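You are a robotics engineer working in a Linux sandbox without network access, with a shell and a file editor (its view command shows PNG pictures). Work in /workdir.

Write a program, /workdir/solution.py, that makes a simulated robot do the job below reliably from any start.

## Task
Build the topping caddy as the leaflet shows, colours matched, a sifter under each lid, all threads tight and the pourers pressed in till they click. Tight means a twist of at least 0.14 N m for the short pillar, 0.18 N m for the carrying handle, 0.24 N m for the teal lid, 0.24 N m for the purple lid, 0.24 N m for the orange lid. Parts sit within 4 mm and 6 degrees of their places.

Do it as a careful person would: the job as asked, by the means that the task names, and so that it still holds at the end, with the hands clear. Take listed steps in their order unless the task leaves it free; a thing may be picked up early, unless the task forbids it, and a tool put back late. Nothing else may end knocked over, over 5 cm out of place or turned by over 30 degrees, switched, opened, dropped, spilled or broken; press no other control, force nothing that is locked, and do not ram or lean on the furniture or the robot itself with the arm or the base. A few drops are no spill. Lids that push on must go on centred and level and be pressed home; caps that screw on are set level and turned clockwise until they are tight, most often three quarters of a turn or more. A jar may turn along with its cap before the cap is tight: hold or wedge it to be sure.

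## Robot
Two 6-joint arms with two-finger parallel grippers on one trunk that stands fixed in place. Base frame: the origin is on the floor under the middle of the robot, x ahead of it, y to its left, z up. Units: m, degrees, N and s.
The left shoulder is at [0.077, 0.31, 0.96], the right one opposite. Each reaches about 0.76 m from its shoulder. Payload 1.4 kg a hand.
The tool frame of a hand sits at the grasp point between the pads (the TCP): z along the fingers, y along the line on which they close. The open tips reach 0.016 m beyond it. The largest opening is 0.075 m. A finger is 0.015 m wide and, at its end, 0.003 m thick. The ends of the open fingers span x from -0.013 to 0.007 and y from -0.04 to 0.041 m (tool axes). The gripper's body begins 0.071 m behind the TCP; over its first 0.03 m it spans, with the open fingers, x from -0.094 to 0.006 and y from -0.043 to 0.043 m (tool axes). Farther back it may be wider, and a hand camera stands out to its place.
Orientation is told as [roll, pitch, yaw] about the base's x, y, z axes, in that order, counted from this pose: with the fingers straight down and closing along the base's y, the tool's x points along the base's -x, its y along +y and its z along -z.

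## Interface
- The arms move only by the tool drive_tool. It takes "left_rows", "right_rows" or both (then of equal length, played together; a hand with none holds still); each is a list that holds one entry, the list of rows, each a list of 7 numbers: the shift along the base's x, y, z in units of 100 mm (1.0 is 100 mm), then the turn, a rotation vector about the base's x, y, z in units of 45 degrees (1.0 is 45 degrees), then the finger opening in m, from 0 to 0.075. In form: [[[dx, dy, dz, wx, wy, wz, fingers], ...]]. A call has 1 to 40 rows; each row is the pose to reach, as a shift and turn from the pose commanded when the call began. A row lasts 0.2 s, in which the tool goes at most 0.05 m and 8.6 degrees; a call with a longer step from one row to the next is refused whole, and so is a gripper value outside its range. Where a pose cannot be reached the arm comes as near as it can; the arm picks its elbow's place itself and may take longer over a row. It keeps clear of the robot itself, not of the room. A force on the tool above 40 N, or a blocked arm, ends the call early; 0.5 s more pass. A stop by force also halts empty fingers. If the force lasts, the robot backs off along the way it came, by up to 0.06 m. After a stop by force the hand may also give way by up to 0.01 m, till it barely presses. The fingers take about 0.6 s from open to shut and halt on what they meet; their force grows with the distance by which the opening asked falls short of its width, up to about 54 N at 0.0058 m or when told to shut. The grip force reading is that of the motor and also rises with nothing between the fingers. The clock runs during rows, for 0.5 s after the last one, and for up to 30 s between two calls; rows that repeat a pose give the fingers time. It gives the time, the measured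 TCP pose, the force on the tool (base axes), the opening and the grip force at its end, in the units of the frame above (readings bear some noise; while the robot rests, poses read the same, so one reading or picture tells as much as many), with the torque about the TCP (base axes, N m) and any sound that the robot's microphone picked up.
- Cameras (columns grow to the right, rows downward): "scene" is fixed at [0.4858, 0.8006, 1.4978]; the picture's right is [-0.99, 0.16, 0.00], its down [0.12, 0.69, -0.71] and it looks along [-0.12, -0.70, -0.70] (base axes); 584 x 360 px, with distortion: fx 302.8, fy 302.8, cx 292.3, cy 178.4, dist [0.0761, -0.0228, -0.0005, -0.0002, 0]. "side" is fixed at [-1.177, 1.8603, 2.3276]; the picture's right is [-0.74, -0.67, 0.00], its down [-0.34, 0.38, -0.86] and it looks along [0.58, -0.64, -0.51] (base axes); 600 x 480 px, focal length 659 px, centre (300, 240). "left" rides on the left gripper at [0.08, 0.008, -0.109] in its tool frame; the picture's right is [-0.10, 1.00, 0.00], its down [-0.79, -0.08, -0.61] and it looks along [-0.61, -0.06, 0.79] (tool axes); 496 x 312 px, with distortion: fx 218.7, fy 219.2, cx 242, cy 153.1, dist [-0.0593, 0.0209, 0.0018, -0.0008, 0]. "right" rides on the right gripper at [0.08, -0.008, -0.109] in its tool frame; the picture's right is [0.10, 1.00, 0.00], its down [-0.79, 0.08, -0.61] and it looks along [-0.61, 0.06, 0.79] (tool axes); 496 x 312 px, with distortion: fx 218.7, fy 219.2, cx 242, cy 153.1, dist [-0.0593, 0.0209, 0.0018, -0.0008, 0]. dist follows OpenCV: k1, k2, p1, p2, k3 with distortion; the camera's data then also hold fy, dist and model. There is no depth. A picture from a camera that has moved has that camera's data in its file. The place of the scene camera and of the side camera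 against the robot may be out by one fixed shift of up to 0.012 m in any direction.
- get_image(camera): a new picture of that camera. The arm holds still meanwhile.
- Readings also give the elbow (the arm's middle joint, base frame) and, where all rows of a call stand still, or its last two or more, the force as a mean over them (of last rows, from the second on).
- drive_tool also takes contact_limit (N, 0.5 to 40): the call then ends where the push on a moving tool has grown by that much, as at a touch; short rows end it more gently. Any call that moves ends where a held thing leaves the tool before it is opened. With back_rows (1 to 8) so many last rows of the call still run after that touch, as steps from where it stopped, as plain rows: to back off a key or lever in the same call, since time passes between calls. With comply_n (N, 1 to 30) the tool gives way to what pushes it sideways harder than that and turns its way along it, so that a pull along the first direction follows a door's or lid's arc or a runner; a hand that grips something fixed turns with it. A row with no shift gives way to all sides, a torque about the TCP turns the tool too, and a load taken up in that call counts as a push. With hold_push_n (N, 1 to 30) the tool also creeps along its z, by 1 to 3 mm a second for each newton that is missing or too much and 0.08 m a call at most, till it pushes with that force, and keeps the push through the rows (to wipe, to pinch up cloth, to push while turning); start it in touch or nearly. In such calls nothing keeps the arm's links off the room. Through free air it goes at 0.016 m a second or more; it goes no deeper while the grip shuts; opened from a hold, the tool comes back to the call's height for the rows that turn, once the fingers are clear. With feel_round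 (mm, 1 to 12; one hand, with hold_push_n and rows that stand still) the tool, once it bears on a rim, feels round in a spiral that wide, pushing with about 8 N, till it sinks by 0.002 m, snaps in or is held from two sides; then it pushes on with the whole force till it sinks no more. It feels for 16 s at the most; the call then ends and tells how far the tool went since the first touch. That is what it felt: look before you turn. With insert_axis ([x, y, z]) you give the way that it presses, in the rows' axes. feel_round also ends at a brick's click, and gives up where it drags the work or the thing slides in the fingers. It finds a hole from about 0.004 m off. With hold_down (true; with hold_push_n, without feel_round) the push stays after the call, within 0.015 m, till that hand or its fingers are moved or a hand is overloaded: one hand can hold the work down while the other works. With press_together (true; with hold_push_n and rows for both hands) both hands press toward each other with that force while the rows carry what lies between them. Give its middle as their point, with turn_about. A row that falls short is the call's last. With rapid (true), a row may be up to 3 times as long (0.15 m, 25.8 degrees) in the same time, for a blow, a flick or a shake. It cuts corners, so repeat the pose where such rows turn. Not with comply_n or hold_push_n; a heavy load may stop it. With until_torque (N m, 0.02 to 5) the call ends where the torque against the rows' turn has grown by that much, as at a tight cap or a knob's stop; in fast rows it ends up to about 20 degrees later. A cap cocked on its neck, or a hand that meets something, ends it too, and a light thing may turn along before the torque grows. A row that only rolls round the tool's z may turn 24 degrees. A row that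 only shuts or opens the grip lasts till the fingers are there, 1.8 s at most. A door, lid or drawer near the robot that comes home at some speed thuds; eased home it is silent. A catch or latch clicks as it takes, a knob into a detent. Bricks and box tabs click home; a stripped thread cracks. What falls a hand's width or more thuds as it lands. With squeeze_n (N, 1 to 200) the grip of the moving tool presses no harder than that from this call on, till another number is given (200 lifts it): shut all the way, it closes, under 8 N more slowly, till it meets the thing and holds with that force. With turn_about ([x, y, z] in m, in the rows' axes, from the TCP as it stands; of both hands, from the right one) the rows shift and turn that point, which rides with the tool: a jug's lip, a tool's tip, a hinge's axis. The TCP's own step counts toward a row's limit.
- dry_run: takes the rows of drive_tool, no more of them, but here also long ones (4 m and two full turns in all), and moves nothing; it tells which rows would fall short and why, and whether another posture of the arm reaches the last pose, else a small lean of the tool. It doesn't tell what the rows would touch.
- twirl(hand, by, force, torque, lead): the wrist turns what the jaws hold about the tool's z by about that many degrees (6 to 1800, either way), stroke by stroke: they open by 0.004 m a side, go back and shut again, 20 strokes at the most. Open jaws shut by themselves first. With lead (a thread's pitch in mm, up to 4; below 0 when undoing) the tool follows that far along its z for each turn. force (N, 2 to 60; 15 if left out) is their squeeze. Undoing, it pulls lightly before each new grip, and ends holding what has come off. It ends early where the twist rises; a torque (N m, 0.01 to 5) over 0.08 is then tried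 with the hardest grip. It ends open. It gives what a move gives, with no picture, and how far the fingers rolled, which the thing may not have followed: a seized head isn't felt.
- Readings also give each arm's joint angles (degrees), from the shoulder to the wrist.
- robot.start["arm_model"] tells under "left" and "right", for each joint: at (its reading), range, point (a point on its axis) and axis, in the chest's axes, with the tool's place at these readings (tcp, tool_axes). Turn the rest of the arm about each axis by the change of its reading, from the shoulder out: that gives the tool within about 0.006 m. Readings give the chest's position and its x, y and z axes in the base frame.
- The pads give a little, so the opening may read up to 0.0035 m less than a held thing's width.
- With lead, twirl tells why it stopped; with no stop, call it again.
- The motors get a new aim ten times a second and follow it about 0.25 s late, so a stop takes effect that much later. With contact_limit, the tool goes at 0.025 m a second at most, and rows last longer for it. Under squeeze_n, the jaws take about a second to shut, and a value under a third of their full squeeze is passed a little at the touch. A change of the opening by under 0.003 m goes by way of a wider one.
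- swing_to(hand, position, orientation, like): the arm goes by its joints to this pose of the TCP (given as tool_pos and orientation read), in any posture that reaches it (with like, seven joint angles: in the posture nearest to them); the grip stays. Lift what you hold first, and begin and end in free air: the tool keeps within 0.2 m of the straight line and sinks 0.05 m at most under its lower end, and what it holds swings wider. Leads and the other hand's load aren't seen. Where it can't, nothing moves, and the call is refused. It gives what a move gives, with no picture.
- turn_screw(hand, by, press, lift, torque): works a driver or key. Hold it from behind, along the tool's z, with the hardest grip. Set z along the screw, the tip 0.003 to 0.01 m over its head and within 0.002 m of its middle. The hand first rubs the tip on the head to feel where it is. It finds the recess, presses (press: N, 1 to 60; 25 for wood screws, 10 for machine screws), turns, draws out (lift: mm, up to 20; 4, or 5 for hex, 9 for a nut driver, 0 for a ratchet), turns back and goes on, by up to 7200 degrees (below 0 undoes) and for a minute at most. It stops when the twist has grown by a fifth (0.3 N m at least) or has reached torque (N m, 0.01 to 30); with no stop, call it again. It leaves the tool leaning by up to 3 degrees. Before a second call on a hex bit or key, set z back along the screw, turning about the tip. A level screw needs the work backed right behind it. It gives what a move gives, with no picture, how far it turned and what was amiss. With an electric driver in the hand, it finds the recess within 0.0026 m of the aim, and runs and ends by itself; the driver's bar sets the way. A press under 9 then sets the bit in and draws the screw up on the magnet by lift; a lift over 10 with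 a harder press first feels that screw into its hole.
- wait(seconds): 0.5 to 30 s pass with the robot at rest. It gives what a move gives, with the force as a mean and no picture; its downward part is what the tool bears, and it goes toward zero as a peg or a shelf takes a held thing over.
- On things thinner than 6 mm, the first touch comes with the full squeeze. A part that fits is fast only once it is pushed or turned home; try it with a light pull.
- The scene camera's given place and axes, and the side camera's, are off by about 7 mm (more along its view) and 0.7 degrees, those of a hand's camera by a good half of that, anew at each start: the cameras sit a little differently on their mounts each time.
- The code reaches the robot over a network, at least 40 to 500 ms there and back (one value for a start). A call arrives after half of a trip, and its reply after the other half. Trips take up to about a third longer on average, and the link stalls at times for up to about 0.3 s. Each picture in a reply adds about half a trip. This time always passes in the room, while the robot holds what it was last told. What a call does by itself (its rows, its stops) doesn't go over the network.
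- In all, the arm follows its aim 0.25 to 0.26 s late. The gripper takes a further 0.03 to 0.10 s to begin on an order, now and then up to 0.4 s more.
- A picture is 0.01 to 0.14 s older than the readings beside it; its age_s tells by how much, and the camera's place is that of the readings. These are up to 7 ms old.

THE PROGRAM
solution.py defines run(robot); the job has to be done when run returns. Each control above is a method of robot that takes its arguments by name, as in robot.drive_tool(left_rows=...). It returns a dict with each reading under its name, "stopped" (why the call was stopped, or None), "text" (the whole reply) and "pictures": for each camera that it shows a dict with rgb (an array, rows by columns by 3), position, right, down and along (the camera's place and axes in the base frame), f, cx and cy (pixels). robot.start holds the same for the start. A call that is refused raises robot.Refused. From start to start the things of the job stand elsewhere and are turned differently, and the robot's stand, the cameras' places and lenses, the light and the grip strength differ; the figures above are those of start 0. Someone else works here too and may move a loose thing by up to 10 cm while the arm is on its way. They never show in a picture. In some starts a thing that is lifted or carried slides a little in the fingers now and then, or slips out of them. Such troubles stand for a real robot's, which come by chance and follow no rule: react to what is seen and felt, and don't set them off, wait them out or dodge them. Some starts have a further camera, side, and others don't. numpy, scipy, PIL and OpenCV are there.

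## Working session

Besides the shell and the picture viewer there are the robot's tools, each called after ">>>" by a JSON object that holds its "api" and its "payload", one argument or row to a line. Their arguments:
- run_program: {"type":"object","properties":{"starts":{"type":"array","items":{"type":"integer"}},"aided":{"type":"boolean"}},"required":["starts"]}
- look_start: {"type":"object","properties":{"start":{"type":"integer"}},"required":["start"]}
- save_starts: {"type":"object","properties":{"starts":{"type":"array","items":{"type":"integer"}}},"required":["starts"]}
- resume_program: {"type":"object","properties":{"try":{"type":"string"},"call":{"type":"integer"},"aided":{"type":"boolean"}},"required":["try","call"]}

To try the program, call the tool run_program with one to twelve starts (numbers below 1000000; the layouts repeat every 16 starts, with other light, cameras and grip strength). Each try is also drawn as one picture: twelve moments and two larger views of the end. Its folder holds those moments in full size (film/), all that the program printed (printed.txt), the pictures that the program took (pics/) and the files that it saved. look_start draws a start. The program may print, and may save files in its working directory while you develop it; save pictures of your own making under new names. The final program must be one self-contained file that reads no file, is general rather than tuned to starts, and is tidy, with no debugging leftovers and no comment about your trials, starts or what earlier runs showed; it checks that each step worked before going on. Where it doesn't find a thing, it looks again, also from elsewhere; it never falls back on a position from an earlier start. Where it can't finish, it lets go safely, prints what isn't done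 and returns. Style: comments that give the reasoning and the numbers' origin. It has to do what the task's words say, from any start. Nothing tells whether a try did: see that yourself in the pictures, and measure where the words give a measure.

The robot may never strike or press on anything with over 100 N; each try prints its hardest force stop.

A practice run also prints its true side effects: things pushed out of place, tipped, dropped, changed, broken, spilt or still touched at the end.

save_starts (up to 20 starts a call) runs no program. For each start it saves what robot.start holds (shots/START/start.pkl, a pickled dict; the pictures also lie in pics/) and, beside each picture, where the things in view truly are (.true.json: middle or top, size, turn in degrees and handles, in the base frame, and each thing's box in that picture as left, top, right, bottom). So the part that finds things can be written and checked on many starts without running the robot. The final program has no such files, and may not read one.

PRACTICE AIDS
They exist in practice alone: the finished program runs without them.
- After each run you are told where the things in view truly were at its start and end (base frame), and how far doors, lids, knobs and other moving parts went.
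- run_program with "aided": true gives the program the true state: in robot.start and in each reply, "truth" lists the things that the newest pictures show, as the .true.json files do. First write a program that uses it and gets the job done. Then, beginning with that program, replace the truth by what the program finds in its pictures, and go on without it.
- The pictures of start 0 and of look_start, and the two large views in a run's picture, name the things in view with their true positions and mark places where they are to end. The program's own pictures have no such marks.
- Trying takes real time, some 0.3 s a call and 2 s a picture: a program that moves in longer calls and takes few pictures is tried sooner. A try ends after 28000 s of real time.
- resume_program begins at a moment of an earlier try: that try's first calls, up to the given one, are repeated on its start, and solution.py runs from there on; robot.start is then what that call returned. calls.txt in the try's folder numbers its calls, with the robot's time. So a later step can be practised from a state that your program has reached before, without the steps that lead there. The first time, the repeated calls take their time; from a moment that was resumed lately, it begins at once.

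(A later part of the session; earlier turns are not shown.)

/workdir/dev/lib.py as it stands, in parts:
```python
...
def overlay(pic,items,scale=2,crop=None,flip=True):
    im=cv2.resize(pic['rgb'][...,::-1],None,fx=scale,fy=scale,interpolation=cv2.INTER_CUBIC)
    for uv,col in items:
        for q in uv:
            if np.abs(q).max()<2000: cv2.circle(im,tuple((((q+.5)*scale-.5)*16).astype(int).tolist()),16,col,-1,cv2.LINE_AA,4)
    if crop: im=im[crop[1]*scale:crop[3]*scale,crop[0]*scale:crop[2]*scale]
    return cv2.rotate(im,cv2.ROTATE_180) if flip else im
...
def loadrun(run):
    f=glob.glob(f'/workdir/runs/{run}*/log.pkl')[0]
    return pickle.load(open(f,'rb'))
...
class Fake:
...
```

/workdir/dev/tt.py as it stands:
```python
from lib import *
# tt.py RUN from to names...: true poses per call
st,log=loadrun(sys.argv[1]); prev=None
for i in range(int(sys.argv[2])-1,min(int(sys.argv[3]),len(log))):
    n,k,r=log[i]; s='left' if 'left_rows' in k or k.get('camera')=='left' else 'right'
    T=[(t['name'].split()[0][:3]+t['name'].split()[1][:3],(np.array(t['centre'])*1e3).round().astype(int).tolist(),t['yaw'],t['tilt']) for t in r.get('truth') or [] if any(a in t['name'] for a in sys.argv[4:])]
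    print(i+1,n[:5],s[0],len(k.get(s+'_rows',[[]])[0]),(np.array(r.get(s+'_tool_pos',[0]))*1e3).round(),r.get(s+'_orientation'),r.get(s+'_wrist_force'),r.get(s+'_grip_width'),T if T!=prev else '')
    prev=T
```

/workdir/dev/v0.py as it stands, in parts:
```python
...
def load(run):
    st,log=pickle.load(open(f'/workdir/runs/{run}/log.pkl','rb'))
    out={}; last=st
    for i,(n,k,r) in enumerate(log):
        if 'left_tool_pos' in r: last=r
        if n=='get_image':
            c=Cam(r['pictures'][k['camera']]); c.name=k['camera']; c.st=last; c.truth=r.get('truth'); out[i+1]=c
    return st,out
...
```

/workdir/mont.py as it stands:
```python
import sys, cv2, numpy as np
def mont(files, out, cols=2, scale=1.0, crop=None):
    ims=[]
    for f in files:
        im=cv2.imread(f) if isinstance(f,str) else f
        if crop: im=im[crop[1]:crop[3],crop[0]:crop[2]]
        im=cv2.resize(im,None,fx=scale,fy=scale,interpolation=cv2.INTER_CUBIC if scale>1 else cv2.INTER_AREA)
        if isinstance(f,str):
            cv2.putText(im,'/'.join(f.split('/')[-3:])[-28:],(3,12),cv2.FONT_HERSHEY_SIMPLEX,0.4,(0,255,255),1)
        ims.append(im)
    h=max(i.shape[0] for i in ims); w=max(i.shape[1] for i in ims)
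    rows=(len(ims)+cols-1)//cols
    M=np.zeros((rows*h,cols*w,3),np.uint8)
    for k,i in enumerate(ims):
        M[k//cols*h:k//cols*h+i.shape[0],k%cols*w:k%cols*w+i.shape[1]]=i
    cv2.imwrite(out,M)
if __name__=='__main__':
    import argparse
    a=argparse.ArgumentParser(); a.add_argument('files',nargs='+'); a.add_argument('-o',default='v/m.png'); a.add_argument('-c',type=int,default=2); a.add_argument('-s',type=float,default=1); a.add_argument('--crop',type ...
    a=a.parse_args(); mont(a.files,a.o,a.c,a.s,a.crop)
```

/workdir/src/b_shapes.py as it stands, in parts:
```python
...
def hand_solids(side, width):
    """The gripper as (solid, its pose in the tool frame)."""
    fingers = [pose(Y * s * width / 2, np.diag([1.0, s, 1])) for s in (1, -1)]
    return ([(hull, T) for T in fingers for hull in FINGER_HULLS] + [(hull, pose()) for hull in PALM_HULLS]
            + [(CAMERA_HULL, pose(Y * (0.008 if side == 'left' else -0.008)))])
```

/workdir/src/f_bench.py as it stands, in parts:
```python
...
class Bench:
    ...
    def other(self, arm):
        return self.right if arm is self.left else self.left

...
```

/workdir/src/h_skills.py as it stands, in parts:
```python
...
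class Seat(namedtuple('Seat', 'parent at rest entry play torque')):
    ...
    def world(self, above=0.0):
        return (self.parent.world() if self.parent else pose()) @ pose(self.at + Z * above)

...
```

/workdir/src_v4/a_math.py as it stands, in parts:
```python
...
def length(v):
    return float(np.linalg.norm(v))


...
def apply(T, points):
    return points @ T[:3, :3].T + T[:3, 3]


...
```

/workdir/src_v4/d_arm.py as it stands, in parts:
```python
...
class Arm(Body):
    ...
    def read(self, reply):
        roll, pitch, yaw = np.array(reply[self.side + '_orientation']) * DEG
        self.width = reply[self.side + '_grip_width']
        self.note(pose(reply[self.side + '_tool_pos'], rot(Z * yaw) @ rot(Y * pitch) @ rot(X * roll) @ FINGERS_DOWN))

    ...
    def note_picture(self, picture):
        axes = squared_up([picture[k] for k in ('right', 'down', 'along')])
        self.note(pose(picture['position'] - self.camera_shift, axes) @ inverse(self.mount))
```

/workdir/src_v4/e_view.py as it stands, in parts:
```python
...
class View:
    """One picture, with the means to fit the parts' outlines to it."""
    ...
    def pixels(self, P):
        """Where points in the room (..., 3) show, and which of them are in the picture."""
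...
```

View /workdir/runs/036_start45/film.png

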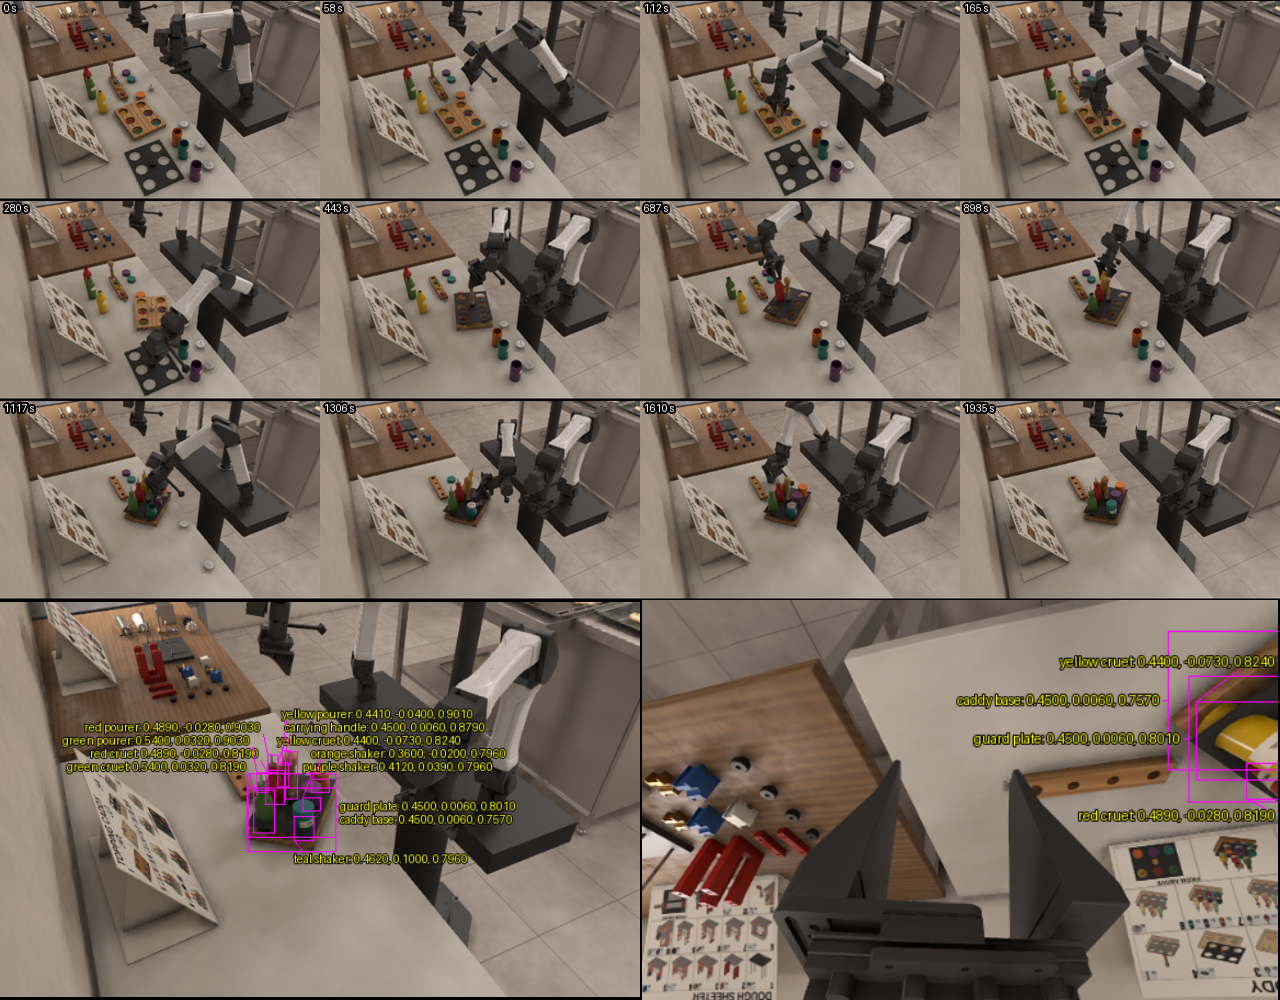

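```bash
cd /workdir/dev; python3 tt.py 036_start45 440 760 "yellow cruet" | grep yelcru | cut -c1-200; awk '/plan purple lid/,/DONE purple lid/' ../runs/036_start45/log.txt | grep -v "^##" | cut -c1-150 | head -14; python3 tt.py 036_start45 552 570 "yellow cruet" "caddy base" | cut -c1-200; echo; python3 tt.py 036_start43 560 570 "teal shaker" "caddy base" | cut -c1-200
```

```text
440 drive l 16 [431. 502. 846.] [-2.1, -51.7, -54.0] [-3.6, -4.3, 0.6] 0.0602 [('yelcru', [424, -75, 820], -74.0, 1)]
526 drive l 4 [354.   0. 861.] [0.4, 0.1, -134.9] [1.9, -2.6, 3.3] 0.0401 [('yelcru', [424, -75, 820], -74.0, 0)]
564 drive r 25 [400.  56. 859.] [10.5, -68.0, 13.6] [0.2, -0.5, 1.2] 0.0661 [('yelcru', [409, -76, 823], -70.0, 22)]
569 drive r 11 [402.  56. 858.] [10.7, -68.1, 12.9] [0.1, 0.5, -1.4] 0.0653 [('yelcru', [409, -77, 823], -70.0, 21)]
570 drive r 1 [401.  56. 858.] [10.9, -68.1, 13.4] [0.2, 0.0, 0.0] 0.0508 [('yelcru', [409, -77, 823], -70.0, 22)]
579 drive r 11 [401.  57. 858.] [11.2, -67.8, 12.7] [1.0, 1.6, -1.4] 0.0656 [('yelcru', [410, -77, 823], -70.0, 21)]
583 drive r 1 [400.  61. 849.] [6.3, -63.3, -37.0] [-1.5, -5.2, 0.3] 0.0654 [('yelcru', [410, -77, 823], -70.0, 22)]
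592 drive r 2 [401.  60. 850.] [5.0, -64.1, -35.8] [-0.8, -5.3, 0.1] 0.0506 [('yelcru', [410, -77, 823], -69.0, 22)]
682 drive r 5 [ 401. -144.  762.] [1.7, -40.0, 59.7] [-1.1, -0.9, 1.7] 0.0661 [('yelcru', [410, -76, 823], -69.0, 21)]
683 drive r 2 [ 401. -145.  762.] [1.8, -39.8, 59.5] [0.8, 0.0, -1.3] 0.066 [('yelcru', [410, -76, 823], -70.0, 21)]
684 drive r 1 [ 400. -145.  761.] [1.6, -40.0, 60.0] [0.2, 0.8, 0.0] 0.0512 [('yelcru', [411, -77, 823], -69.0, 20)]
685 drive r 5 [ 400. -146.  790.] [1.6, -39.9, 60.0] [-0.1, -0.5, -1.1] 0.0512 [('yelcru', [410, -77, 823], -69.0, 20)]
686 drive r 14 [346.  -1. 889.] [3.3, -38.2, 42.3] [-1.7, -2.4, -0.2] 0.0512 [('yelcru', [418, -62, 825], -77.0, 21)]
694 drive r 17 [347.   9. 851.] [2.3, -34.5, -47.5] [-3.4, -0.8, 8.7] 0.0512 [('yelcru', [418, -62, 824], -77.0, 21)]
697 drive r 31 [349.  -1. 856.] [0.7, -40.3, 111.3] [-2.2, -0.7, 0.7] 0.0662 [('yelcru', [428, -61, 824], -76.0, 24)]
[545] plan purple lid 0.12 right h 14 lean 0 head -7 -> 158
[548]    see r purple lid 85/85 s 0.9 [-0.8 -0.   1.8 -0.7  1.1  0. ]
[554]    see r purple lid 52/57 s 0.6 [ 0.3  0.   0.7 -0.5 -0.5 -0.1]
    doubt 0.72 at 158
[559]    lowered to 12.8 [ 0.9 -0.6  9.8] err ? F [0.1, 0.3, 0.6]
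[560]    lowered to 3.5 [-0.5 -0.6  3. ] err ? F [5.4, 5.5, 3.3]
[561]    stroke 144 0.06 [2.1, -2.7, 7.9]  ? [409  54 796] -61.0 1
[566]    stroke -29 -0.05 [-2.6, -1.7, 9.4]  ? [410  54 796] -62.0 0
[571]    stroke -30 0.04 [-2.3, -2.1, 8.6]  ? [411  54 796] -65.0 0
[576]    stroke -30 0.0 [-1.5, -1.0, 7.5]  ? [411  53 796] -67.0 0
[581]    stroke -30 -0.02 [-2.2, -2.0, 7.5]  ? [411  54 796] -70.0 1
[586]    stroke -30 0.02 [-2.8, -2.1, 7.9]  ? [411  53 796] -73.0 0
[591]    stroke -30 0.05 [-2.3, -2.0, 7.7]  ? [411  54 796] -75.0 0
[596]    stroke -30 0.01 [-2.0, -1.0, 7.6]  ? [411  53 796] -77.0 0
552 drive r 5 [ 437. -353.  788.] [1.4, -1.0, -9.5] [-0.9, -0.1, -0.3] 0.051 [('cadbas', [445, 17, 757], -135.0, 0), ('yelcru', [424, -75, 820], -74.0, 0)]
553 drive r 39 [406.  56. 888.] [-2.9, -2.2, 155.9] [-2.4, -2.2, -0.8] 0.051 
554 get_i r 0 [0.] None None None 
555 drive r 3 [408.  53. 874.] [-2.7, -2.7, 155.8] [1.8, 2.8, 1.1] 0.051 
556 drive r 2 [410.  57. 878.] [-3.4, -2.5, 155.9] [-2.9, -3.2, -0.5] 0.051 
557 drive r 2 [408.  53. 874.] [-2.7, -2.7, 155.8] [0.5, 1.9, 0.5] 0.051 
558 drive r 2 [409.  55. 879.] [-3.3, -2.7, 155.5] [-0.8, -0.5, -0.4] 0.051 
559 drive r 4 [408.  57. 864.] [-3.3, -2.6, 156.2] [0.1, 0.3, 0.6] 0.051 
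560 drive r 3 [407.  56. 858.] [-3.2, -2.6, 156.0] [5.4, 5.5, 3.3] 0.051 
561 drive r 8 [402.  58. 855.] [-2.0, -3.9, 142.0] [2.1, -2.7, 7.9] 0.051 
562 drive r 2 [404.  57. 857.] [-2.4, -3.4, 141.7] [1.7, 2.4, 1.1] 0.051 
563 drive r 1 [404.  56. 856.] [-2.2, -3.5, 141.9] [0.4, 0.0, -0.2] 0.0661 
564 drive r 25 [400.  56. 859.] [10.5, -68.0, 13.6] [0.2, -0.5, 1.2] 0.0661 [('cadbas', [445, 17, 757], -135.0, 0), ('yelcru', [409, -76, 823], -70.0, 22)]
565 drive r 1 [400.  56. 859.] [11.1, -68.3, 12.7] [0.3, 0.2, 1.4] 0.0515 
566 drive r 13 [399.  60. 848.] [5.7, -64.4, -35.7] [-2.6, -1.7, 9.4] 0.0515 
567 drive r 2 [399.  60. 851.] [5.7, -64.8, -35.5] [-0.9, -1.0, 1.9] 0.0515 
568 drive r 1 [399.  61. 848.] [5.7, -64.8, -35.5] [-0.8, -2.6, 1.3] 0.0653 
569 drive r 11 [402.  56. 858.] [10.7, -68.1, 12.9] [0.1, 0.5, -1.4] 0.0653 [('cadbas', [445, 17, 757], -135.0, 0), ('yelcru', [409, -77, 823], -70.0, 21)]
570 drive r 1 [401.  56. 858.] [10.9, -68.1, 13.4] [0.2, 0.0, 0.0] 0.0508 [('cadbas', [445, 17, 757], -135.0, 0), ('yelcru', [409, -77, 823], -70.0, 22)]

560 get_i r 0 [0.] None None None [('cadbas', [424, -27, 757], -104.0, 0), ('teasha', [393, 60, 796], -86.0, 0)]
561 drive r 4 [374. -16. 872.] [-1.3, -1.0, 160.2] [-1.9, -1.4, 0.9] 0.051 
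562 drive r 4 [374. -14. 861.] [-1.4, -0.9, 160.3] [0.0, -0.5, 0.2] 0.051 
563 drive r 4 [373. -14. 853.] [-1.4, -0.9, 160.3] [-0.1, -0.3, 1.2] 0.051 
564 drive r 12 [368. -13. 851.] [0.0, -2.0, 115.9] [0.5, -2.4, 8.6] 0.051 
565 drive r 2 [372. -16. 852.] [-0.1, -1.4, 115.5] [-2.1, -0.5, 0.4] 0.051 
566 drive r 1 [372. -16. 852.] [-0.1, -1.4, 115.5] [0.0, 0.5, 0.2] 0.0653 
567 drive r 17 [398.  -4. 923.] [-43.2, -75.4, 107.0] [-4.2, -2.4, 27.8] 0.0652 [('cadbas', [440, -43, 798], -113.0, 22), ('teasha', [415, 29, 863], -93.0, 23)]
568 drive r 1 [378. -14. 871.] [-4.7, -72.2, 68.7] [0.5, 1.0, 2.2] 0.0002 [('cadbas', [449, -27, 757], -114.0, 0), ('teasha', [431, 66, 796], -95.0, 0)]
569 drive r 3 [376. -12. 868.] [5.7, -74.1, 58.2] [0.2, 0.7, 9.1] 0.0002 
570 drive r 7 [331. -52. 846.] [26.0, -61.1, 37.8] [-0.4, 0.4, 0.1] 0.0002 
```

```bash
cd /workdir/dev; ls ../runs/036_start45/film/ ../runs/036_start45/pics | head -30; cat > hv.py <<'E'
from lib import *
# find pictures in which the other hand's camera stalk is in view
out=[]
for run in sys.argv[1:]:
    st,log=loadrun(run); r=Fake(); r.start=st; b=pickle.load(open(glob.glob(f'/workdir/runs/{run}*/ck_done22.pkl')[0],'rb')); b.robot=r
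    for i,(n,k,rep) in enumerate(log):
        if 'left_tool_pos' in rep:
            for a in b.arms: a.read(rep)
        if n=='get_image':
            arm=getattr(b,k['camera']); o=b.other(arm); pic=rep['pictures'][k['camera']]; arm.note_picture(pic); v=View(pic,arm.camera,arm.whites)
            P=apply(o.world(),np.array([[.04,0,-.11],[.09,0,-.11],[0,0,-.11]])); uv,ins=v.pixels(P); d=length(P[0]-arm.camera.world()[:3,3])
            if ins.all() and d<.4:
                items=[(v.pixels(apply(o.world()@T,s.corners))[0],(0,255,0)) for s,T in hand_solids(o.side,o.width)]
                items.append((v.pixels(apply(o.world(),np.array([[x,0,-.11] for x in np.arange(0,.11,.01)])))[0],(0,0,255)))
                out.append((length(uv[1]-uv[2]),run,i,overlay(pic,items,2)))
out.sort(key=lambda a:-a[0]); print([(round(a[0]),a[1],a[2]) for a in out[:20]])
S=[out[i][3] for i in (0,len(out)//6,len(out)//3,len(out)//2)]
cv2.imwrite('/workdir/v/a.png',np.vstack([np.hstack(S[:2]),np.hstack(S[2:])]))
E
python3 hv.py 036_start45 036_start41 036_start51
```

```text
../runs/036_start45/film/:
00_0s.png
01_58s.png
02_112s.png
03_165s.png
04_280s.png
05_443s.png
06_687s.png
07_898s.png
08_1117s.png
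09_1306s.png
10_1610s.png
11_1935s.png

../runs/036_start45/pics:
000_left.json
000_left.png
000_right.json
000_right.png
000_scene.json
000_scene.png
000_side.json
000_side.png
005_left.json
005_left.png
007_left.json
007_left.png
010_left.json
010_left.png
012_left.json
[(109, '036_start45', 257), (86, '036_start41', 269), (83, '036_start41', 488), (83, '036_start45', 918), (81, '036_start45', 41), (81, '036_start51', 271), (79, '036_start45', 155), (79, '036_start45', 908), (77, '036_start51', 169), (75, '036_start51', 39), (75, '036_start45', 302), (74, '036_start51', 433), (74, '036_start45', 293), (74, '036_start41', 449), (73, '036_start45', 281), (69, '036_start45', 506), (69, '036_start41', 40), (69, '036_start51', 472), (69, '036_start51', 462), (69, '036_start41', 160)]
```

View /workdir/v/a.png

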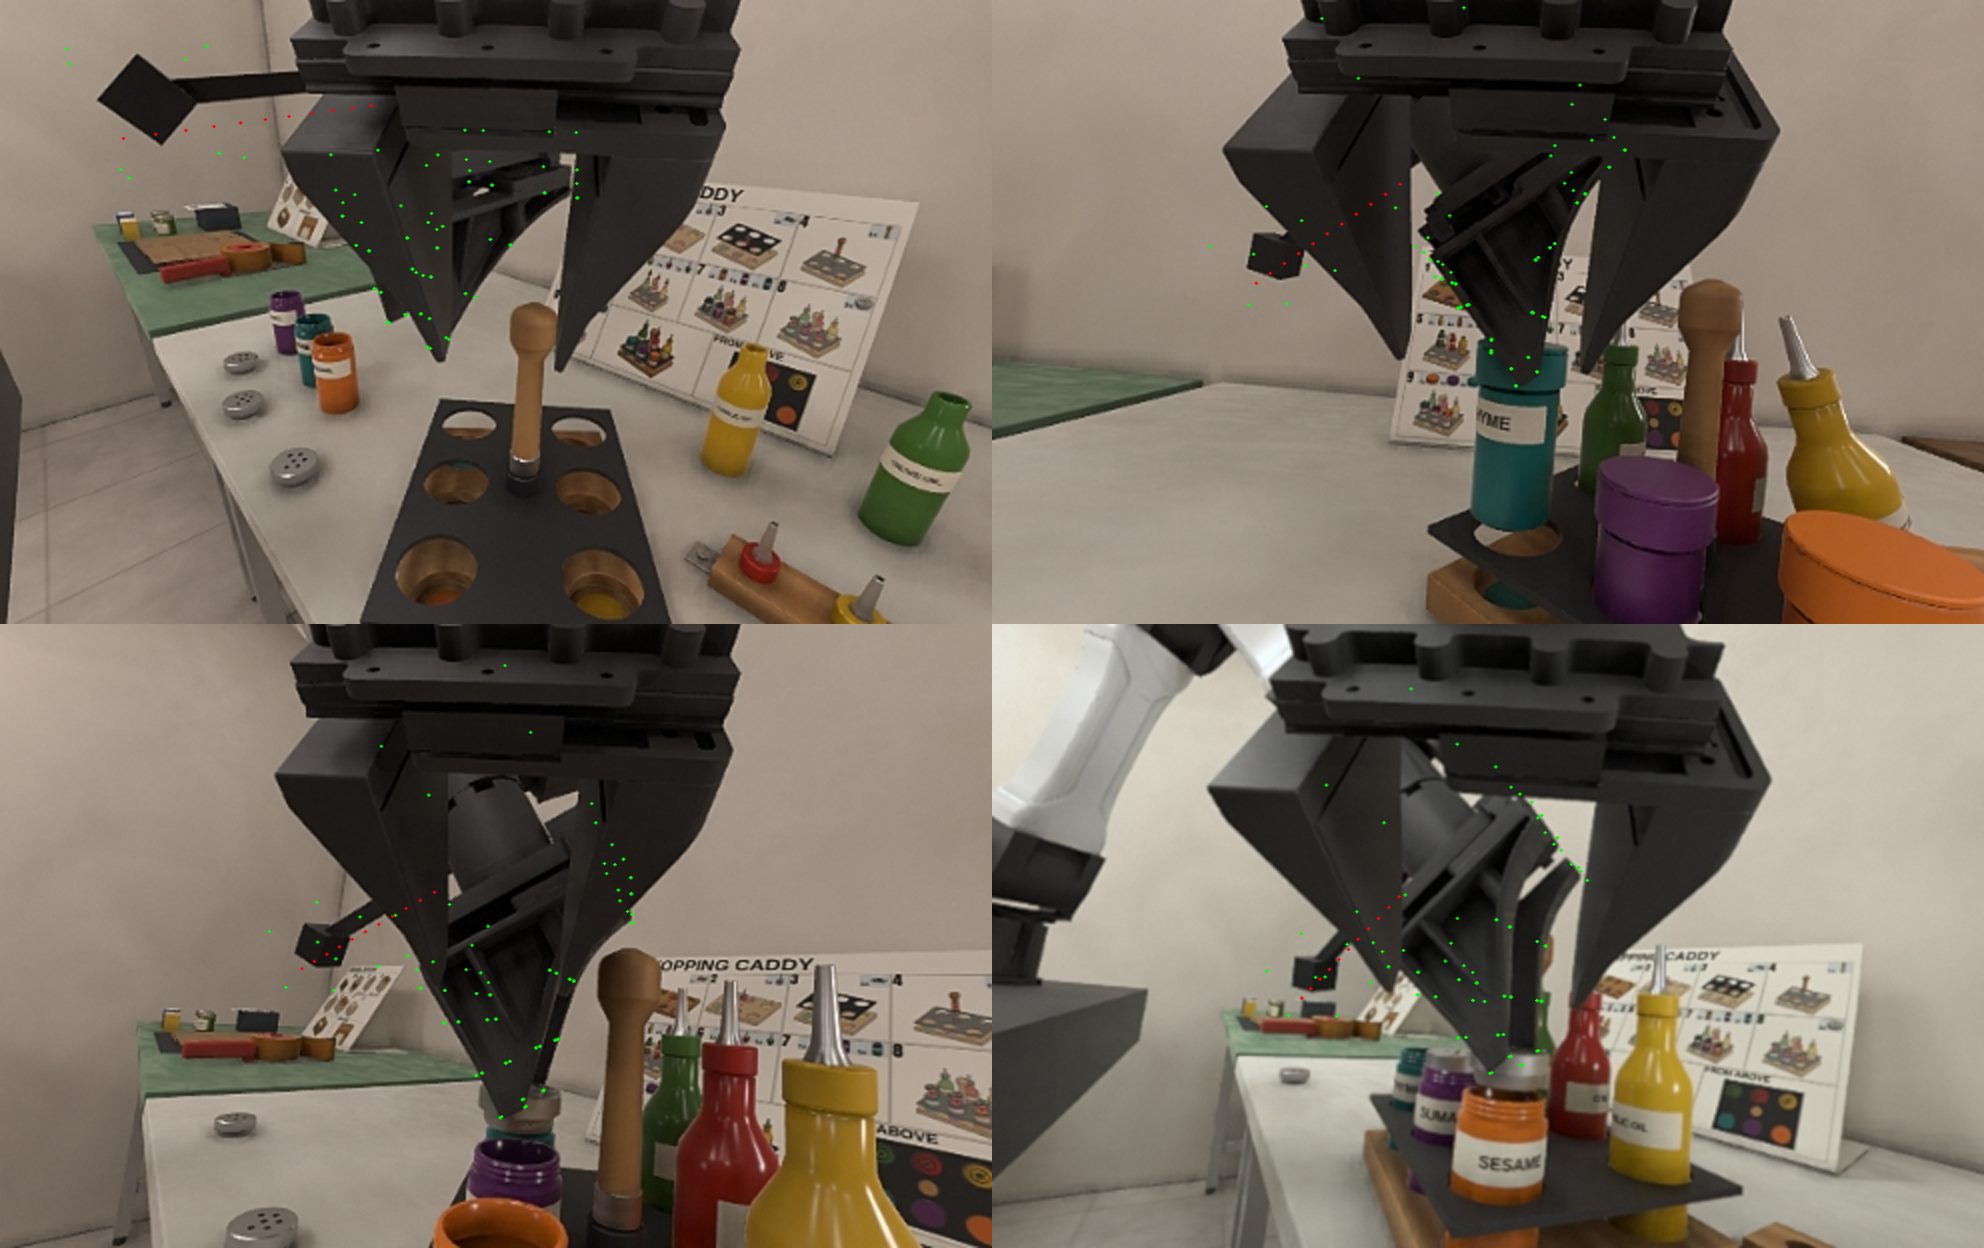

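```bash
cd /workdir/runs; awk '/DONE handle/,/TROUBLE not found/' 036_start52/log.txt | grep -v "^##" | cut -c1-150 | head -90; cd ../dev; python3 tt.py 036_start52 284 345 "yellow cruet" "guard plate" | cut -c1-200 | grep -v get_i
```

```text
[229] DONE handle [-0. -0. -0.] [426 -16 879] -57.0 0 [427 -16 801] -106.0 0 [426 -16 757] -107.0 0 wall 764 cpu 18
[229] plan red cruet 0.61 right h 127 lean 60 head -15 -> 93
[231]    see r red cruet 73/73 s 0.8 [ 0.7  0.8  0.3  0.1 -0.1  0.2]
[237]    see r red cruet 53/62 s 1.1 [-0.1 -0.4  0.  -0.9 -0.1  3.3]
    doubt 2.60 at 83
[239]    see l base 74/85 s 1.0 [-0.4 -0.2  0.6  0.  -0.1 -0.6]
[239]    see l red cruet 74/80 s 1.6 [-0.5  0.8 -1.2  0.5  0.3 -0.1]
    doubt 0.84 at 118
[245]    lowered to 35.2 [-0.7 -0.  31.7] err [ 0 -2 0]t1 F [-1.3, -1.4, -1.3]
[246]    lowered to 23.5 [-0.1 -0.6 20. ] err [ 0 -1 0]t0 F [0.1, 0.6, -0.6]
[247]    lowered to 11.7 [-0.3 -0.1  8.6] err [ 0 -2 0]t0 F [-0.1, 0.2, -1.3]
[248]    lowered to 0.0 [-1.   0.   0.7] err [ 0 -2 -1]t0 F [1.2, -0.9, 1.3]
[252]    see r red cruet 59/72 s 1.3 [ 0.1 -0.3  1.5 -0.3 -0.   0.1]
[252] DONE red cruet [-0.3 -0.1  0.1] [476 -29 819] 8.0 0 [426 -16 757] -107.0 0 [426 -16 757] -107.0 0 wall 811 cpu 20
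[252] plan green cruet 0.99 right h 82 lean 30 head -17 -> 61
[254]    see r green cruet 120/126 s 0.4 [ 0.   0.2  0.3 -0.   0.   0. ]
[262]    see r green cruet 82/98 s 2.5 [-1.2 -0.   1.   0.7  0.6  2. ]
    doubt 1.08 at 113
[267]    lowered to 35.2 [ 1.2 -0.  30. ] err [ 0 -1 0]t0 F [0.9, -0.1, 0.9]
[268]    lowered to 23.5 [ 1.1 -1.2 18.7] err [ 0 -2 0]t1 F [0.7, -1.3, -0.1]
[269]    lowered to 11.7 [ 1.  -1.   7.2] err [ 1 -2 0]t1 F [-0.3, 0.1, -0.7]
[270]    lowered to 0.0 [-1.   0.4  0.8] err [ 1 -2 0]t0 F [-0.4, 0.1, 2.0]
[274]    see r green cruet 71/79 s 1.9 [ 0.2  0.9  1.3 -0.4  0.3  0.2]
[274] DONE green cruet [-1.2  0.4  0.1] [499  45 819] -29.0 0 [426 -16 757] -107.0 0 [426 -16 757] -107.0 0 wall 851 cpu 21
[274] plan yellow cruet 0.95 right h 127 lean 52 head 22 -> 26
[276]    see r yellow cruet 63/74 s 1.2 [-1.3 -1.2 -0.1 -0.   0.1  0.1]
[283]    see r yellow cruet 61/68 s 1.8 [-1.2  0.2  0.6  0.6  0.4  0.7]
    doubt 1.40 at -157
[286]    lowered to 35.2 [-0.8  0.6 33.2] err [-3 -1 0]t0 F [0.0, -0.4, 0.0]
[287]    lowered to 23.5 [-1.3  1.2 21.2] err [-3 -1 0]t0 F [0.2, -0.1, 0.8]
[288]    lowered to 11.7 [-1.1  1.  11.3] err [-2 -1 0]t0 F [-1.9, -1.2, 3.3]
[289]    lowered to 0.0 [-6.7  6.9 11.3] err [ 1 0 -1]t2 F [-3.8, -1.1, 5.4]
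[290]    lowered to 0.0 [-2.7  2.1 10.8] err [ 1 0 -1]t3 F [-2.4, -1.6, -0.7]
[291]    lowered to 0.0 [-2.7  2.7  9.7] err [ 1 0 -1]t3 F [0.0, -0.1, -0.1]
[293]    see r yellow cruet 61/66 s 0.9 [-1.9 -1.1  1.2 -0.3  0.5 -0.2]
    doubt 1.52 at -155
[295]    see l plate 81/114 s 7.9 [-6.4 -3.6 -0.4  0.  -0.2 -2.5]
[295]    see l yellow cruet 57/64 s 1.6 [-1.   1.6 -0.2 -0.3  0.7  2.2]
[295]    see l red cruet 37/45 s 7.8 [-2.5 -8.5  0.9  0.4 -0.5 -1.1]
[295]    see l handle 92/96 s 7.1 [-4.9 -4.4  0.7 -0.1  0.1 -1.1]
    doubt 1.15 at -161
[301]    lowered to 35.2 [-4.6  4.9 43.2] err [-9 -4 -2]t1 F [-0.6, -0.2, 0.8]
[302]    lowered to 35.2 [ 1.3 -0.3 43.5] err [-9 -4 -1]t1 F [1.3, 0.2, -0.4]
[303]    lowered to 35.2 [ 7.4 -6.2 36.1] err [-9 -4 -1]t3 F [-0.5, -0.2, -1.2]
[304]    lowered to 23.5 [ 3.6 -4.4 19.9] err [-9 -4 -1]t2 F [-0.1, -1.0, 1.0]
[305]    lowered to 11.7 [ 3.4 -3.7 12.6] err [-8 -4 -1]t2 F [-3.1, -1.2, 2.6]
[306]    lowered to 0.0 [-6.2  6.4 12.7] err [-2 -1 -2]t6 F [-4.5, -1.2, 5.6]
[307]    lowered to 0.0 [-0.7  1.  13. ] err [-2 -2 -2]t7 F [0.4, -0.2, -1.0]
[308]    lowered to 0.0 [-0.5  0.5 12. ] err [-3 -2 -2]t7 F [0.7, 0.1, -0.7]
[310]    see r yellow cruet 59/64 s 1.7 [-3.2 -2.   1.2 -0.2  0.3  0.6]
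    doubt 1.55 at -153
[312]    see l plate 91/131 s 8.4 [-7.7 -3.1  0.4 -0.1 -0.2 -2.5]
[312]    see l yellow cruet 57/63 s 2.2 [-1.6  1.3  0.8 -0.8  1.   1.3]
    doubt 1.20 at -158
[318]    lowered to 35.2 [-8.2  7.4 42.7] err [-7 -4 -2]t1 F [-0.9, -0.6, 2.3]
[319]    lowered to 35.2 [-0.3 -0.9 43. ] err [-8 -5 -2]t1 F [-1.3, -0.9, 0.3]
[320]    lowered to 35.2 [ 0.1 -2.  43. ] err [-7 -5 -2]t1 F [-0.7, -0.3, 2.1]
[322]    see r handle 127/137 s 6.3 [-4.1 -0.1  0.2 -0.  -0.3 -1. ]
[322]    see r yellow cruet 59/64 s 1.3 [-0.4  0.   1.1  0.6 -0.6 -0.5]
    doubt 1.68 at -151
[324]    see l yellow cruet 71/82 s 3.2 [-0.7  1.6  1.9 -0.7  1.1 -0.1]
[324]    see l red cruet 35/35 s 5.0 [-2.  -2.3  0.9  0.4 -0.2 -0.2]
    doubt 0.66 at 159
[328]    lowered to 35.2 [ 1.5  0.4 32.7] err [-4 0 0]t1 F [-0.5, 0.2, 0.0]
[329]    lowered to 23.5 [ 0.7 -0.8 20.1] err [-5 0 -1]t1 F [-0.3, -0.8, -0.7]
[330]    lowered to 11.7 [-1.2  1.  12.8] err [-4 -1 -1]t0 F [-1.8, -0.2, 1.0]
[331]    lowered to 0.0 [-8.8  6.6 12.4] err [ 0 1 -2]t2 F [-4.0, -1.6, 6.4]
[332]    lowered to 0.0 [-3.2  0.7 12.7] err [-1 1 -1]t4 F [0.8, -0.2, -0.9]
[333]    lowered to 0.0 [-2.3  0.1 12.6] err [ 0 1 -1]t4 F [0.5, -0.6, -1.3]
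the yellow cruet does not go in; trying again
[334] TROUBLE the yellow cruet does not go in
[336]    see r yellow cruet 30/62 s 2.2 [-3.6 -2.4  2.3 -0.4  0.2  1.6]
[337]    see r yellow cruet 29/60 s 1.7 [-9.5 -4.9  2.  -1.7  3.4  2.7]
[347]    see r base 101/140 s 3.7 [-9.9 -1.9 -0.6 -0.2  0.1 -6.2]
[347]    see r plate 253/273 s 13.1 [ 0.1  0.4  0.4 -0.1  0.2  3.7]
[347]    see r yellow cruet 16/50 s 1.6 [-4.2 -3.7  3.1  0.3  0.1 -0.1]
[349]    see r base 89/102 s 0.9 [-0.2  0.6 -0.3  0.  -0.   0.1]
[349]    see r plate 225/261 s 14.1 [ 0.5  0.3  0.3 -0.2 -0.1  3.7]
[349]    see r yellow cruet 0/65 s 0.0 [-0.  0. -0. -0. -0.  0.]
[351]    see r base 49/57 s 0.8 [ 0.3 -0.1 -0.7 -0.1  0.  -0.1]
[351]    see r yellow cruet 0/65 s 0.0 [0. 0. 0. 0. 0. 0.]
[355]    see r base 95/114 s 0.9 [-0.1  1.  -1.2  0.   0.1 -0.1]
[355]    see r plate 257/277 s 14.3 [ 0.1  0.5  0.3 -0.1 -0.2  3.9]
[358]    see l base 52/63 s 0.9 [ 0.3  0.7  0.  -0.   0.1  0. ]
[358]    see l plate 195/201 s 13.8 [ 0.4 -0.3  0.  -0.1  0.2  3.5]
[358]    see l green cruet 36/45 s 5.2 [-0.4  1.1 -1.9 -1.5  0.6  0.4]
[360]    see l base 64/96 s 0.8 [ 0.5  0.3  0.8 -0.1 -0.   0.1]
[360]    see l plate 187/245 s 11.3 [ 0.1 -1.6 -1.3 -0.4  0.6  2.8]
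[371]    see r base 116/136 s 0.7 [ 0.   0.   0.3 -0.1 -0.   0.1]
[371]    see r plate 302/311 s 15.5 [ 0.4 -0.2  0.6 -0.1 -0.1  3.8]
284 drive r 3 [ 449. -104.  937.] [-0.6, -54.6, 26.8] [0.4, 0.3, -0.7] 0.0227 [('guapla', [427, -16, 801], -106.0, 0), ('yelcru', [455, -107, 868], -104.0, 0)]
285 drive r 2 [ 450. -103.  935.] [-0.5, -54.8, 26.8] [1.3, 0.6, -0.1] 0.0227 [('guapla', [427, -16, 801], -106.0, 0), ('yelcru', [456, -105, 865], -104.0, 0)]
286 drive r 4 [ 450. -102.  922.] [-0.6, -54.9, 26.9] [0.0, -0.4, 0.0] 0.0227 [('guapla', [427, -16, 801], -106.0, 0), ('yelcru', [456, -105, 852], -104.0, 0)]
287 drive r 4 [ 450. -102.  910.] [-0.6, -54.9, 26.8] [0.2, -0.1, 0.8] 0.0227 [('guapla', [427, -16, 801], -106.0, 0), ('yelcru', [457, -104, 840], -104.0, 0)]
288 drive r 4 [ 450. -102.  900.] [-0.6, -55.0, 26.8] [-1.9, -1.2, 3.3] 0.0227 [('guapla', [427, -16, 801], -106.0, 0), ('yelcru', [456, -104, 830], -104.0, 0)]
289 drive r 4 [ 453. -101.  900.] [-0.5, -56.9, 26.7] [-3.8, -1.1, 5.4] 0.0228 [('guapla', [427, -16, 801], -106.0, 0), ('yelcru', [458, -103, 831], -106.0, 2)]
290 drive r 37 [ 451. -102.  899.] [-0.5, -55.4, 26.8] [-2.4, -1.6, -0.7] 0.0227 [('guapla', [427, -16, 801], -106.0, 0), ('yelcru', [454, -105, 830], -106.0, 3)]
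291 drive r 37 [ 452. -102.  898.] [-0.4, -55.4, 26.7] [0.0, -0.1, -0.1] 0.0227 [('guapla', [427, -16, 801], -106.0, 0), ('yelcru', [455, -105, 829], -106.0, 3)]
292 drive r 8 [ 443. -104.  921.] [0.0, -52.1, 26.5] [0.5, 0.6, -6.4] 0.0227 [('guapla', [417, -19, 801], -111.0, 0), ('yelcru', [442, -108, 851], -105.0, 7)]
294 drive l 18 [357. -20. 904.] [3.1, -62.2, -50.2] [0.0, 1.2, 0.1] 0.044 [('guapla', [417, -19, 801], -111.0, 0), ('yelcru', [441, -108, 851], -105.0, 7)]
296 drive l 18 [298. 407. 970.] [0.4, -11.7, 16.0] [0.6, 0.1, -0.7] 0.044 
297 drive r 4 [ 436. -106.  925.] [0.1, -54.4, 26.1] [-1.5, -0.2, -7.3] 0.0227 [('guapla', [416, -19, 802], -112.0, 1), ('yelcru', [437, -110, 854], -106.0, 4)]
298 drive r 3 [ 436. -108.  926.] [0.2, -54.9, 25.8] [-0.7, 0.9, -6.6] 0.0227 
299 drive r 3 [462. -99. 962.] [-0.7, -63.1, 26.0] [2.8, 2.0, -1.7] 0.0227 [('guapla', [418, -19, 801], -109.0, 0), ('yelcru', [472, -98, 891], -106.0, 4)]
300 drive r 4 [ 449. -102.  946.] [-0.3, -59.8, 26.5] [1.6, 0.9, -1.4] 0.0227 [('guapla', [418, -19, 801], -109.0, 0), ('yelcru', [457, -104, 876], -106.0, 1)]
301 drive r 6 [ 447. -102.  932.] [-0.2, -59.2, 26.3] [-0.6, -0.2, 0.8] 0.0227 [('guapla', [418, -19, 801], -109.0, 0), ('yelcru', [454, -104, 863], -106.0, 1)]
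302 drive r 37 [ 443. -104.  932.] [-0.9, -57.6, 27.0] [1.3, 0.2, -0.4] 0.0227 [('guapla', [418, -19, 801], -109.0, 0), ('yelcru', [449, -107, 863], -106.0, 1)]
303 drive r 37 [ 439. -106.  925.] [-0.7, -56.1, 26.7] [-0.5, -0.2, -1.2] 0.0227 [('guapla', [418, -19, 801], -109.0, 0), ('yelcru', [443, -110, 855], -106.0, 3)]
304 drive r 5 [ 440. -104.  909.] [-0.3, -56.9, 26.5] [-0.1, -1.0, 1.0] 0.0227 [('guapla', [418, -19, 801], -109.0, 0), ('yelcru', [445, -108, 839], -106.0, 2)]
305 drive r 4 [ 442. -106.  901.] [-0.2, -57.0, 26.3] [-3.1, -1.2, 2.6] 0.0227 [('guapla', [418, -19, 801], -109.0, 0), ('yelcru', [445, -108, 832], -106.0, 2)]
306 drive r 5 [ 448. -102.  902.] [-0.3, -59.6, 26.4] [-4.5, -1.2, 5.6] 0.0227 [('guapla', [418, -19, 801], -108.0, 0), ('yelcru', [449, -106, 833], -107.0, 6)]
307 drive r 37 [ 444. -103.  902.] [-0.5, -58.1, 26.9] [0.4, -0.2, -1.0] 0.0227 [('guapla', [418, -19, 801], -108.0, 0), ('yelcru', [444, -108, 833], -106.0, 7)]
308 drive r 37 [ 444. -103.  901.] [-0.3, -57.9, 26.7] [0.7, 0.1, -0.7] 0.0227 [('guapla', [418, -19, 801], -109.0, 0), ('yelcru', [444, -108, 832], -106.0, 7)]
309 drive r 8 [ 434. -107.  922.] [0.4, -54.4, 26.0] [-1.5, 0.6, -7.7] 0.0227 [('guapla', [411, -21, 801], -112.0, 0), ('yelcru', [434, -111, 851], -107.0, 6)]
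311 drive l 18 [350. -20. 903.] [3.4, -62.2, -51.3] [0.1, 0.0, 0.9] 0.044 
313 drive l 18 [296. 406. 970.] [0.3, -11.8, 16.1] [-1.2, -0.4, -1.6] 0.044 [('guapla', [411, -21, 801], -112.0, 0), ('yelcru', [433, -111, 851], -107.0, 6)]
314 drive r 4 [ 432. -108.  925.] [0.1, -55.5, 26.1] [1.3, 0.7, -7.2] 0.0227 [('guapla', [411, -20, 802], -112.0, 1), ('yelcru', [432, -111, 854], -107.0, 5)]
315 drive r 3 [ 431. -108.  928.] [0.0, -56.5, 25.9] [2.8, 0.9, -6.8] 0.0227 [('guapla', [411, -20, 803], -112.0, 1), ('yelcru', [432, -111, 856], -107.0, 4)]
316 drive r 3 [459. -97. 966.] [0.8, -65.6, 25.0] [0.4, 0.5, -1.7] 0.0227 [('guapla', [414, -20, 801], -110.0, 0), ('yelcru', [470, -95, 896], -107.0, 5)]
317 drive r 5 [ 442. -104.  948.] [0.7, -61.4, 25.5] [0.2, -0.3, 0.5] 0.0227 [('guapla', [414, -20, 801], -110.0, 0), ('yelcru', [450, -105, 879], -107.0, 1)]
318 drive r 7 [ 443. -101.  932.] [0.4, -61.2, 25.7] [-0.9, -0.6, 2.3] 0.0227 [('guapla', [414, -20, 801], -110.0, 0), ('yelcru', [451, -103, 863], -107.0, 1)]
319 drive r 37 [ 437. -104.  932.] [0.2, -59.2, 26.1] [-1.3, -0.9, 0.3] 0.0227 [('guapla', [414, -20, 801], -110.0, 0), ('yelcru', [443, -106, 863], -107.0, 1)]
320 drive r 37 [ 436. -104.  932.] [0.5, -59.0, 26.0] [-0.7, -0.3, 2.1] 0.0227 [('guapla', [414, -20, 801], -110.0, 0), ('yelcru', [442, -106, 863], -107.0, 1)]
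321 drive r 3 [ 439. -105.  938.] [0.8, -58.6, 25.4] [-0.3, -0.5, -2.2] 0.0227 [('guapla', [414, -20, 801], -110.0, 0), ('yelcru', [443, -106, 868], -107.0, 2)]
323 drive l 18 [346. -19. 904.] [3.0, -61.9, -51.2] [0.0, 1.0, -1.5] 0.044 [('guapla', [414, -20, 801], -110.0, 0), ('yelcru', [444, -106, 868], -107.0, 2)]
325 drive l 18 [298. 407. 971.] [0.4, -12.2, 16.0] [-0.3, -0.7, -0.9] 0.044 [('guapla', [414, -20, 801], -110.0, 0), ('yelcru', [444, -106, 868], -107.0, 1)]
326 drive r 3 [ 434. -112.  938.] [-0.7, -59.4, 26.4] [0.6, 0.3, -1.7] 0.0227 [('guapla', [414, -20, 801], -110.0, 0), ('yelcru', [439, -114, 867], -107.0, 1)]
327 drive r 2 [ 432. -111.  936.] [0.2, -59.4, 25.6] [1.1, -0.2, -0.6] 0.0227 [('guapla', [414, -20, 801], -110.0, 0), ('yelcru', [438, -113, 866], -108.0, 1)]
328 drive r 4 [ 432. -111.  921.] [-0.3, -59.2, 26.3] [-0.5, 0.2, 0.0] 0.0227 [('guapla', [414, -20, 801], -110.0, 0), ('yelcru', [437, -113, 851], -107.0, 1)]
329 drive r 4 [ 431. -109.  908.] [-0.1, -59.1, 26.3] [-0.3, -0.8, -0.7] 0.0227 [('guapla', [414, -20, 801], -110.0, 0), ('yelcru', [437, -112, 839], -107.0, 1)]
330 drive r 4 [ 432. -110.  901.] [0.2, -59.7, 25.9] [-1.8, -0.2, 1.0] 0.0227 [('guapla', [414, -20, 801], -110.0, 0), ('yelcru', [438, -111, 832], -107.0, 0)]
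331 drive r 5 [ 436. -108.  900.] [0.7, -61.8, 25.6] [-4.0, -1.6, 6.4] 0.0227 [('guapla', [414, -20, 801], -110.0, 0), ('yelcru', [440, -109, 832], -107.0, 2)]
332 drive r 37 [ 432. -107.  901.] [-0.1, -59.8, 26.5] [0.8, -0.2, -0.9] 0.0227 [('guapla', [414, -20, 801], -110.0, 0), ('yelcru', [435, -111, 832], -107.0, 4)]
333 drive r 37 [ 432. -107.  901.] [-0.2, -59.6, 26.6] [0.5, -0.6, -1.3] 0.0227 [('guapla', [414, -20, 801], -111.0, 0), ('yelcru', [434, -111, 832], -107.0, 4)]
334 drive r 8 [ 423. -112.  927.] [1.2, -56.3, 25.3] [0.6, -1.0, -4.7] 0.0227 [('guapla', [406, -22, 801], -114.0, 0), ('yelcru', [425, -113, 857], -107.0, 4)]
335 drive r 11 [673. -49. 922.] [-2.4, -62.1, 23.4] [-2.3, -1.5, -0.5] 0.0227 [('guapla', [406, -22, 801], -113.0, 0), ('yelcru', [662, -61, 855], -111.0, 19)]
338 drive r 4 [663. -50. 898.] [-1.2, -59.5, 22.5] [-4.6, -1.4, -0.9] 0.0227 [('guapla', [406, -22, 801], -113.0, 0), ('yelcru', [650, -64, 832], -110.0, 22)]
339 drive r 2 [664. -49. 901.] [-1.1, -59.4, 22.5] [-2.0, -1.9, -1.5] 0.0227 [('guapla', [406, -22, 801], -113.0, 0), ('yelcru', [651, -63, 834], -110.0, 22)]
340 drive r 2 [663. -48. 901.] [-1.1, -59.4, 22.5] [-1.7, -0.6, -0.8] 0.0227 [('guapla', [406, -22, 801], -113.0, 0), ('yelcru', [651, -62, 834], -110.0, 22)]
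341 drive r 7 [663. -49. 878.] [-1.0, -59.7, 22.5] [0.3, 0.3, 0.2] 0.0227 [('guapla', [406, -22, 801], -113.0, 0), ('yelcru', [651, -62, 812], -110.0, 22)]
342 drive r 2 [663. -48. 877.] [-1.1, -59.8, 22.6] [0.7, -1.1, 0.4] 0.0227 [('guapla', [406, -22, 801], -113.0, 0), ('yelcru', [650, -62, 811], -110.0, 22)]
343 drive r 1 [663. -48. 877.] [-1.1, -59.8, 22.5] [0.5, -0.1, 0.6] 0.0368 [('guapla', [406, -22, 801], -113.0, 0), ('yelcru', [652, -57, 810], -110.0, 25)]
344 drive r 7 [644. -56. 916.] [-1.0, -60.3, 22.5] [1.9, 0.4, 0.1] 0.0368 [('guapla', [406, -22, 801], -113.0, 0), ('yelcru', [577, 61, 763], -31.0, 90)]
345 drive r 19 [ 314. -402.  973.] [-1.9, -11.3, -16.1] [0.5, 0.0, -0.6] 0.0368 
```

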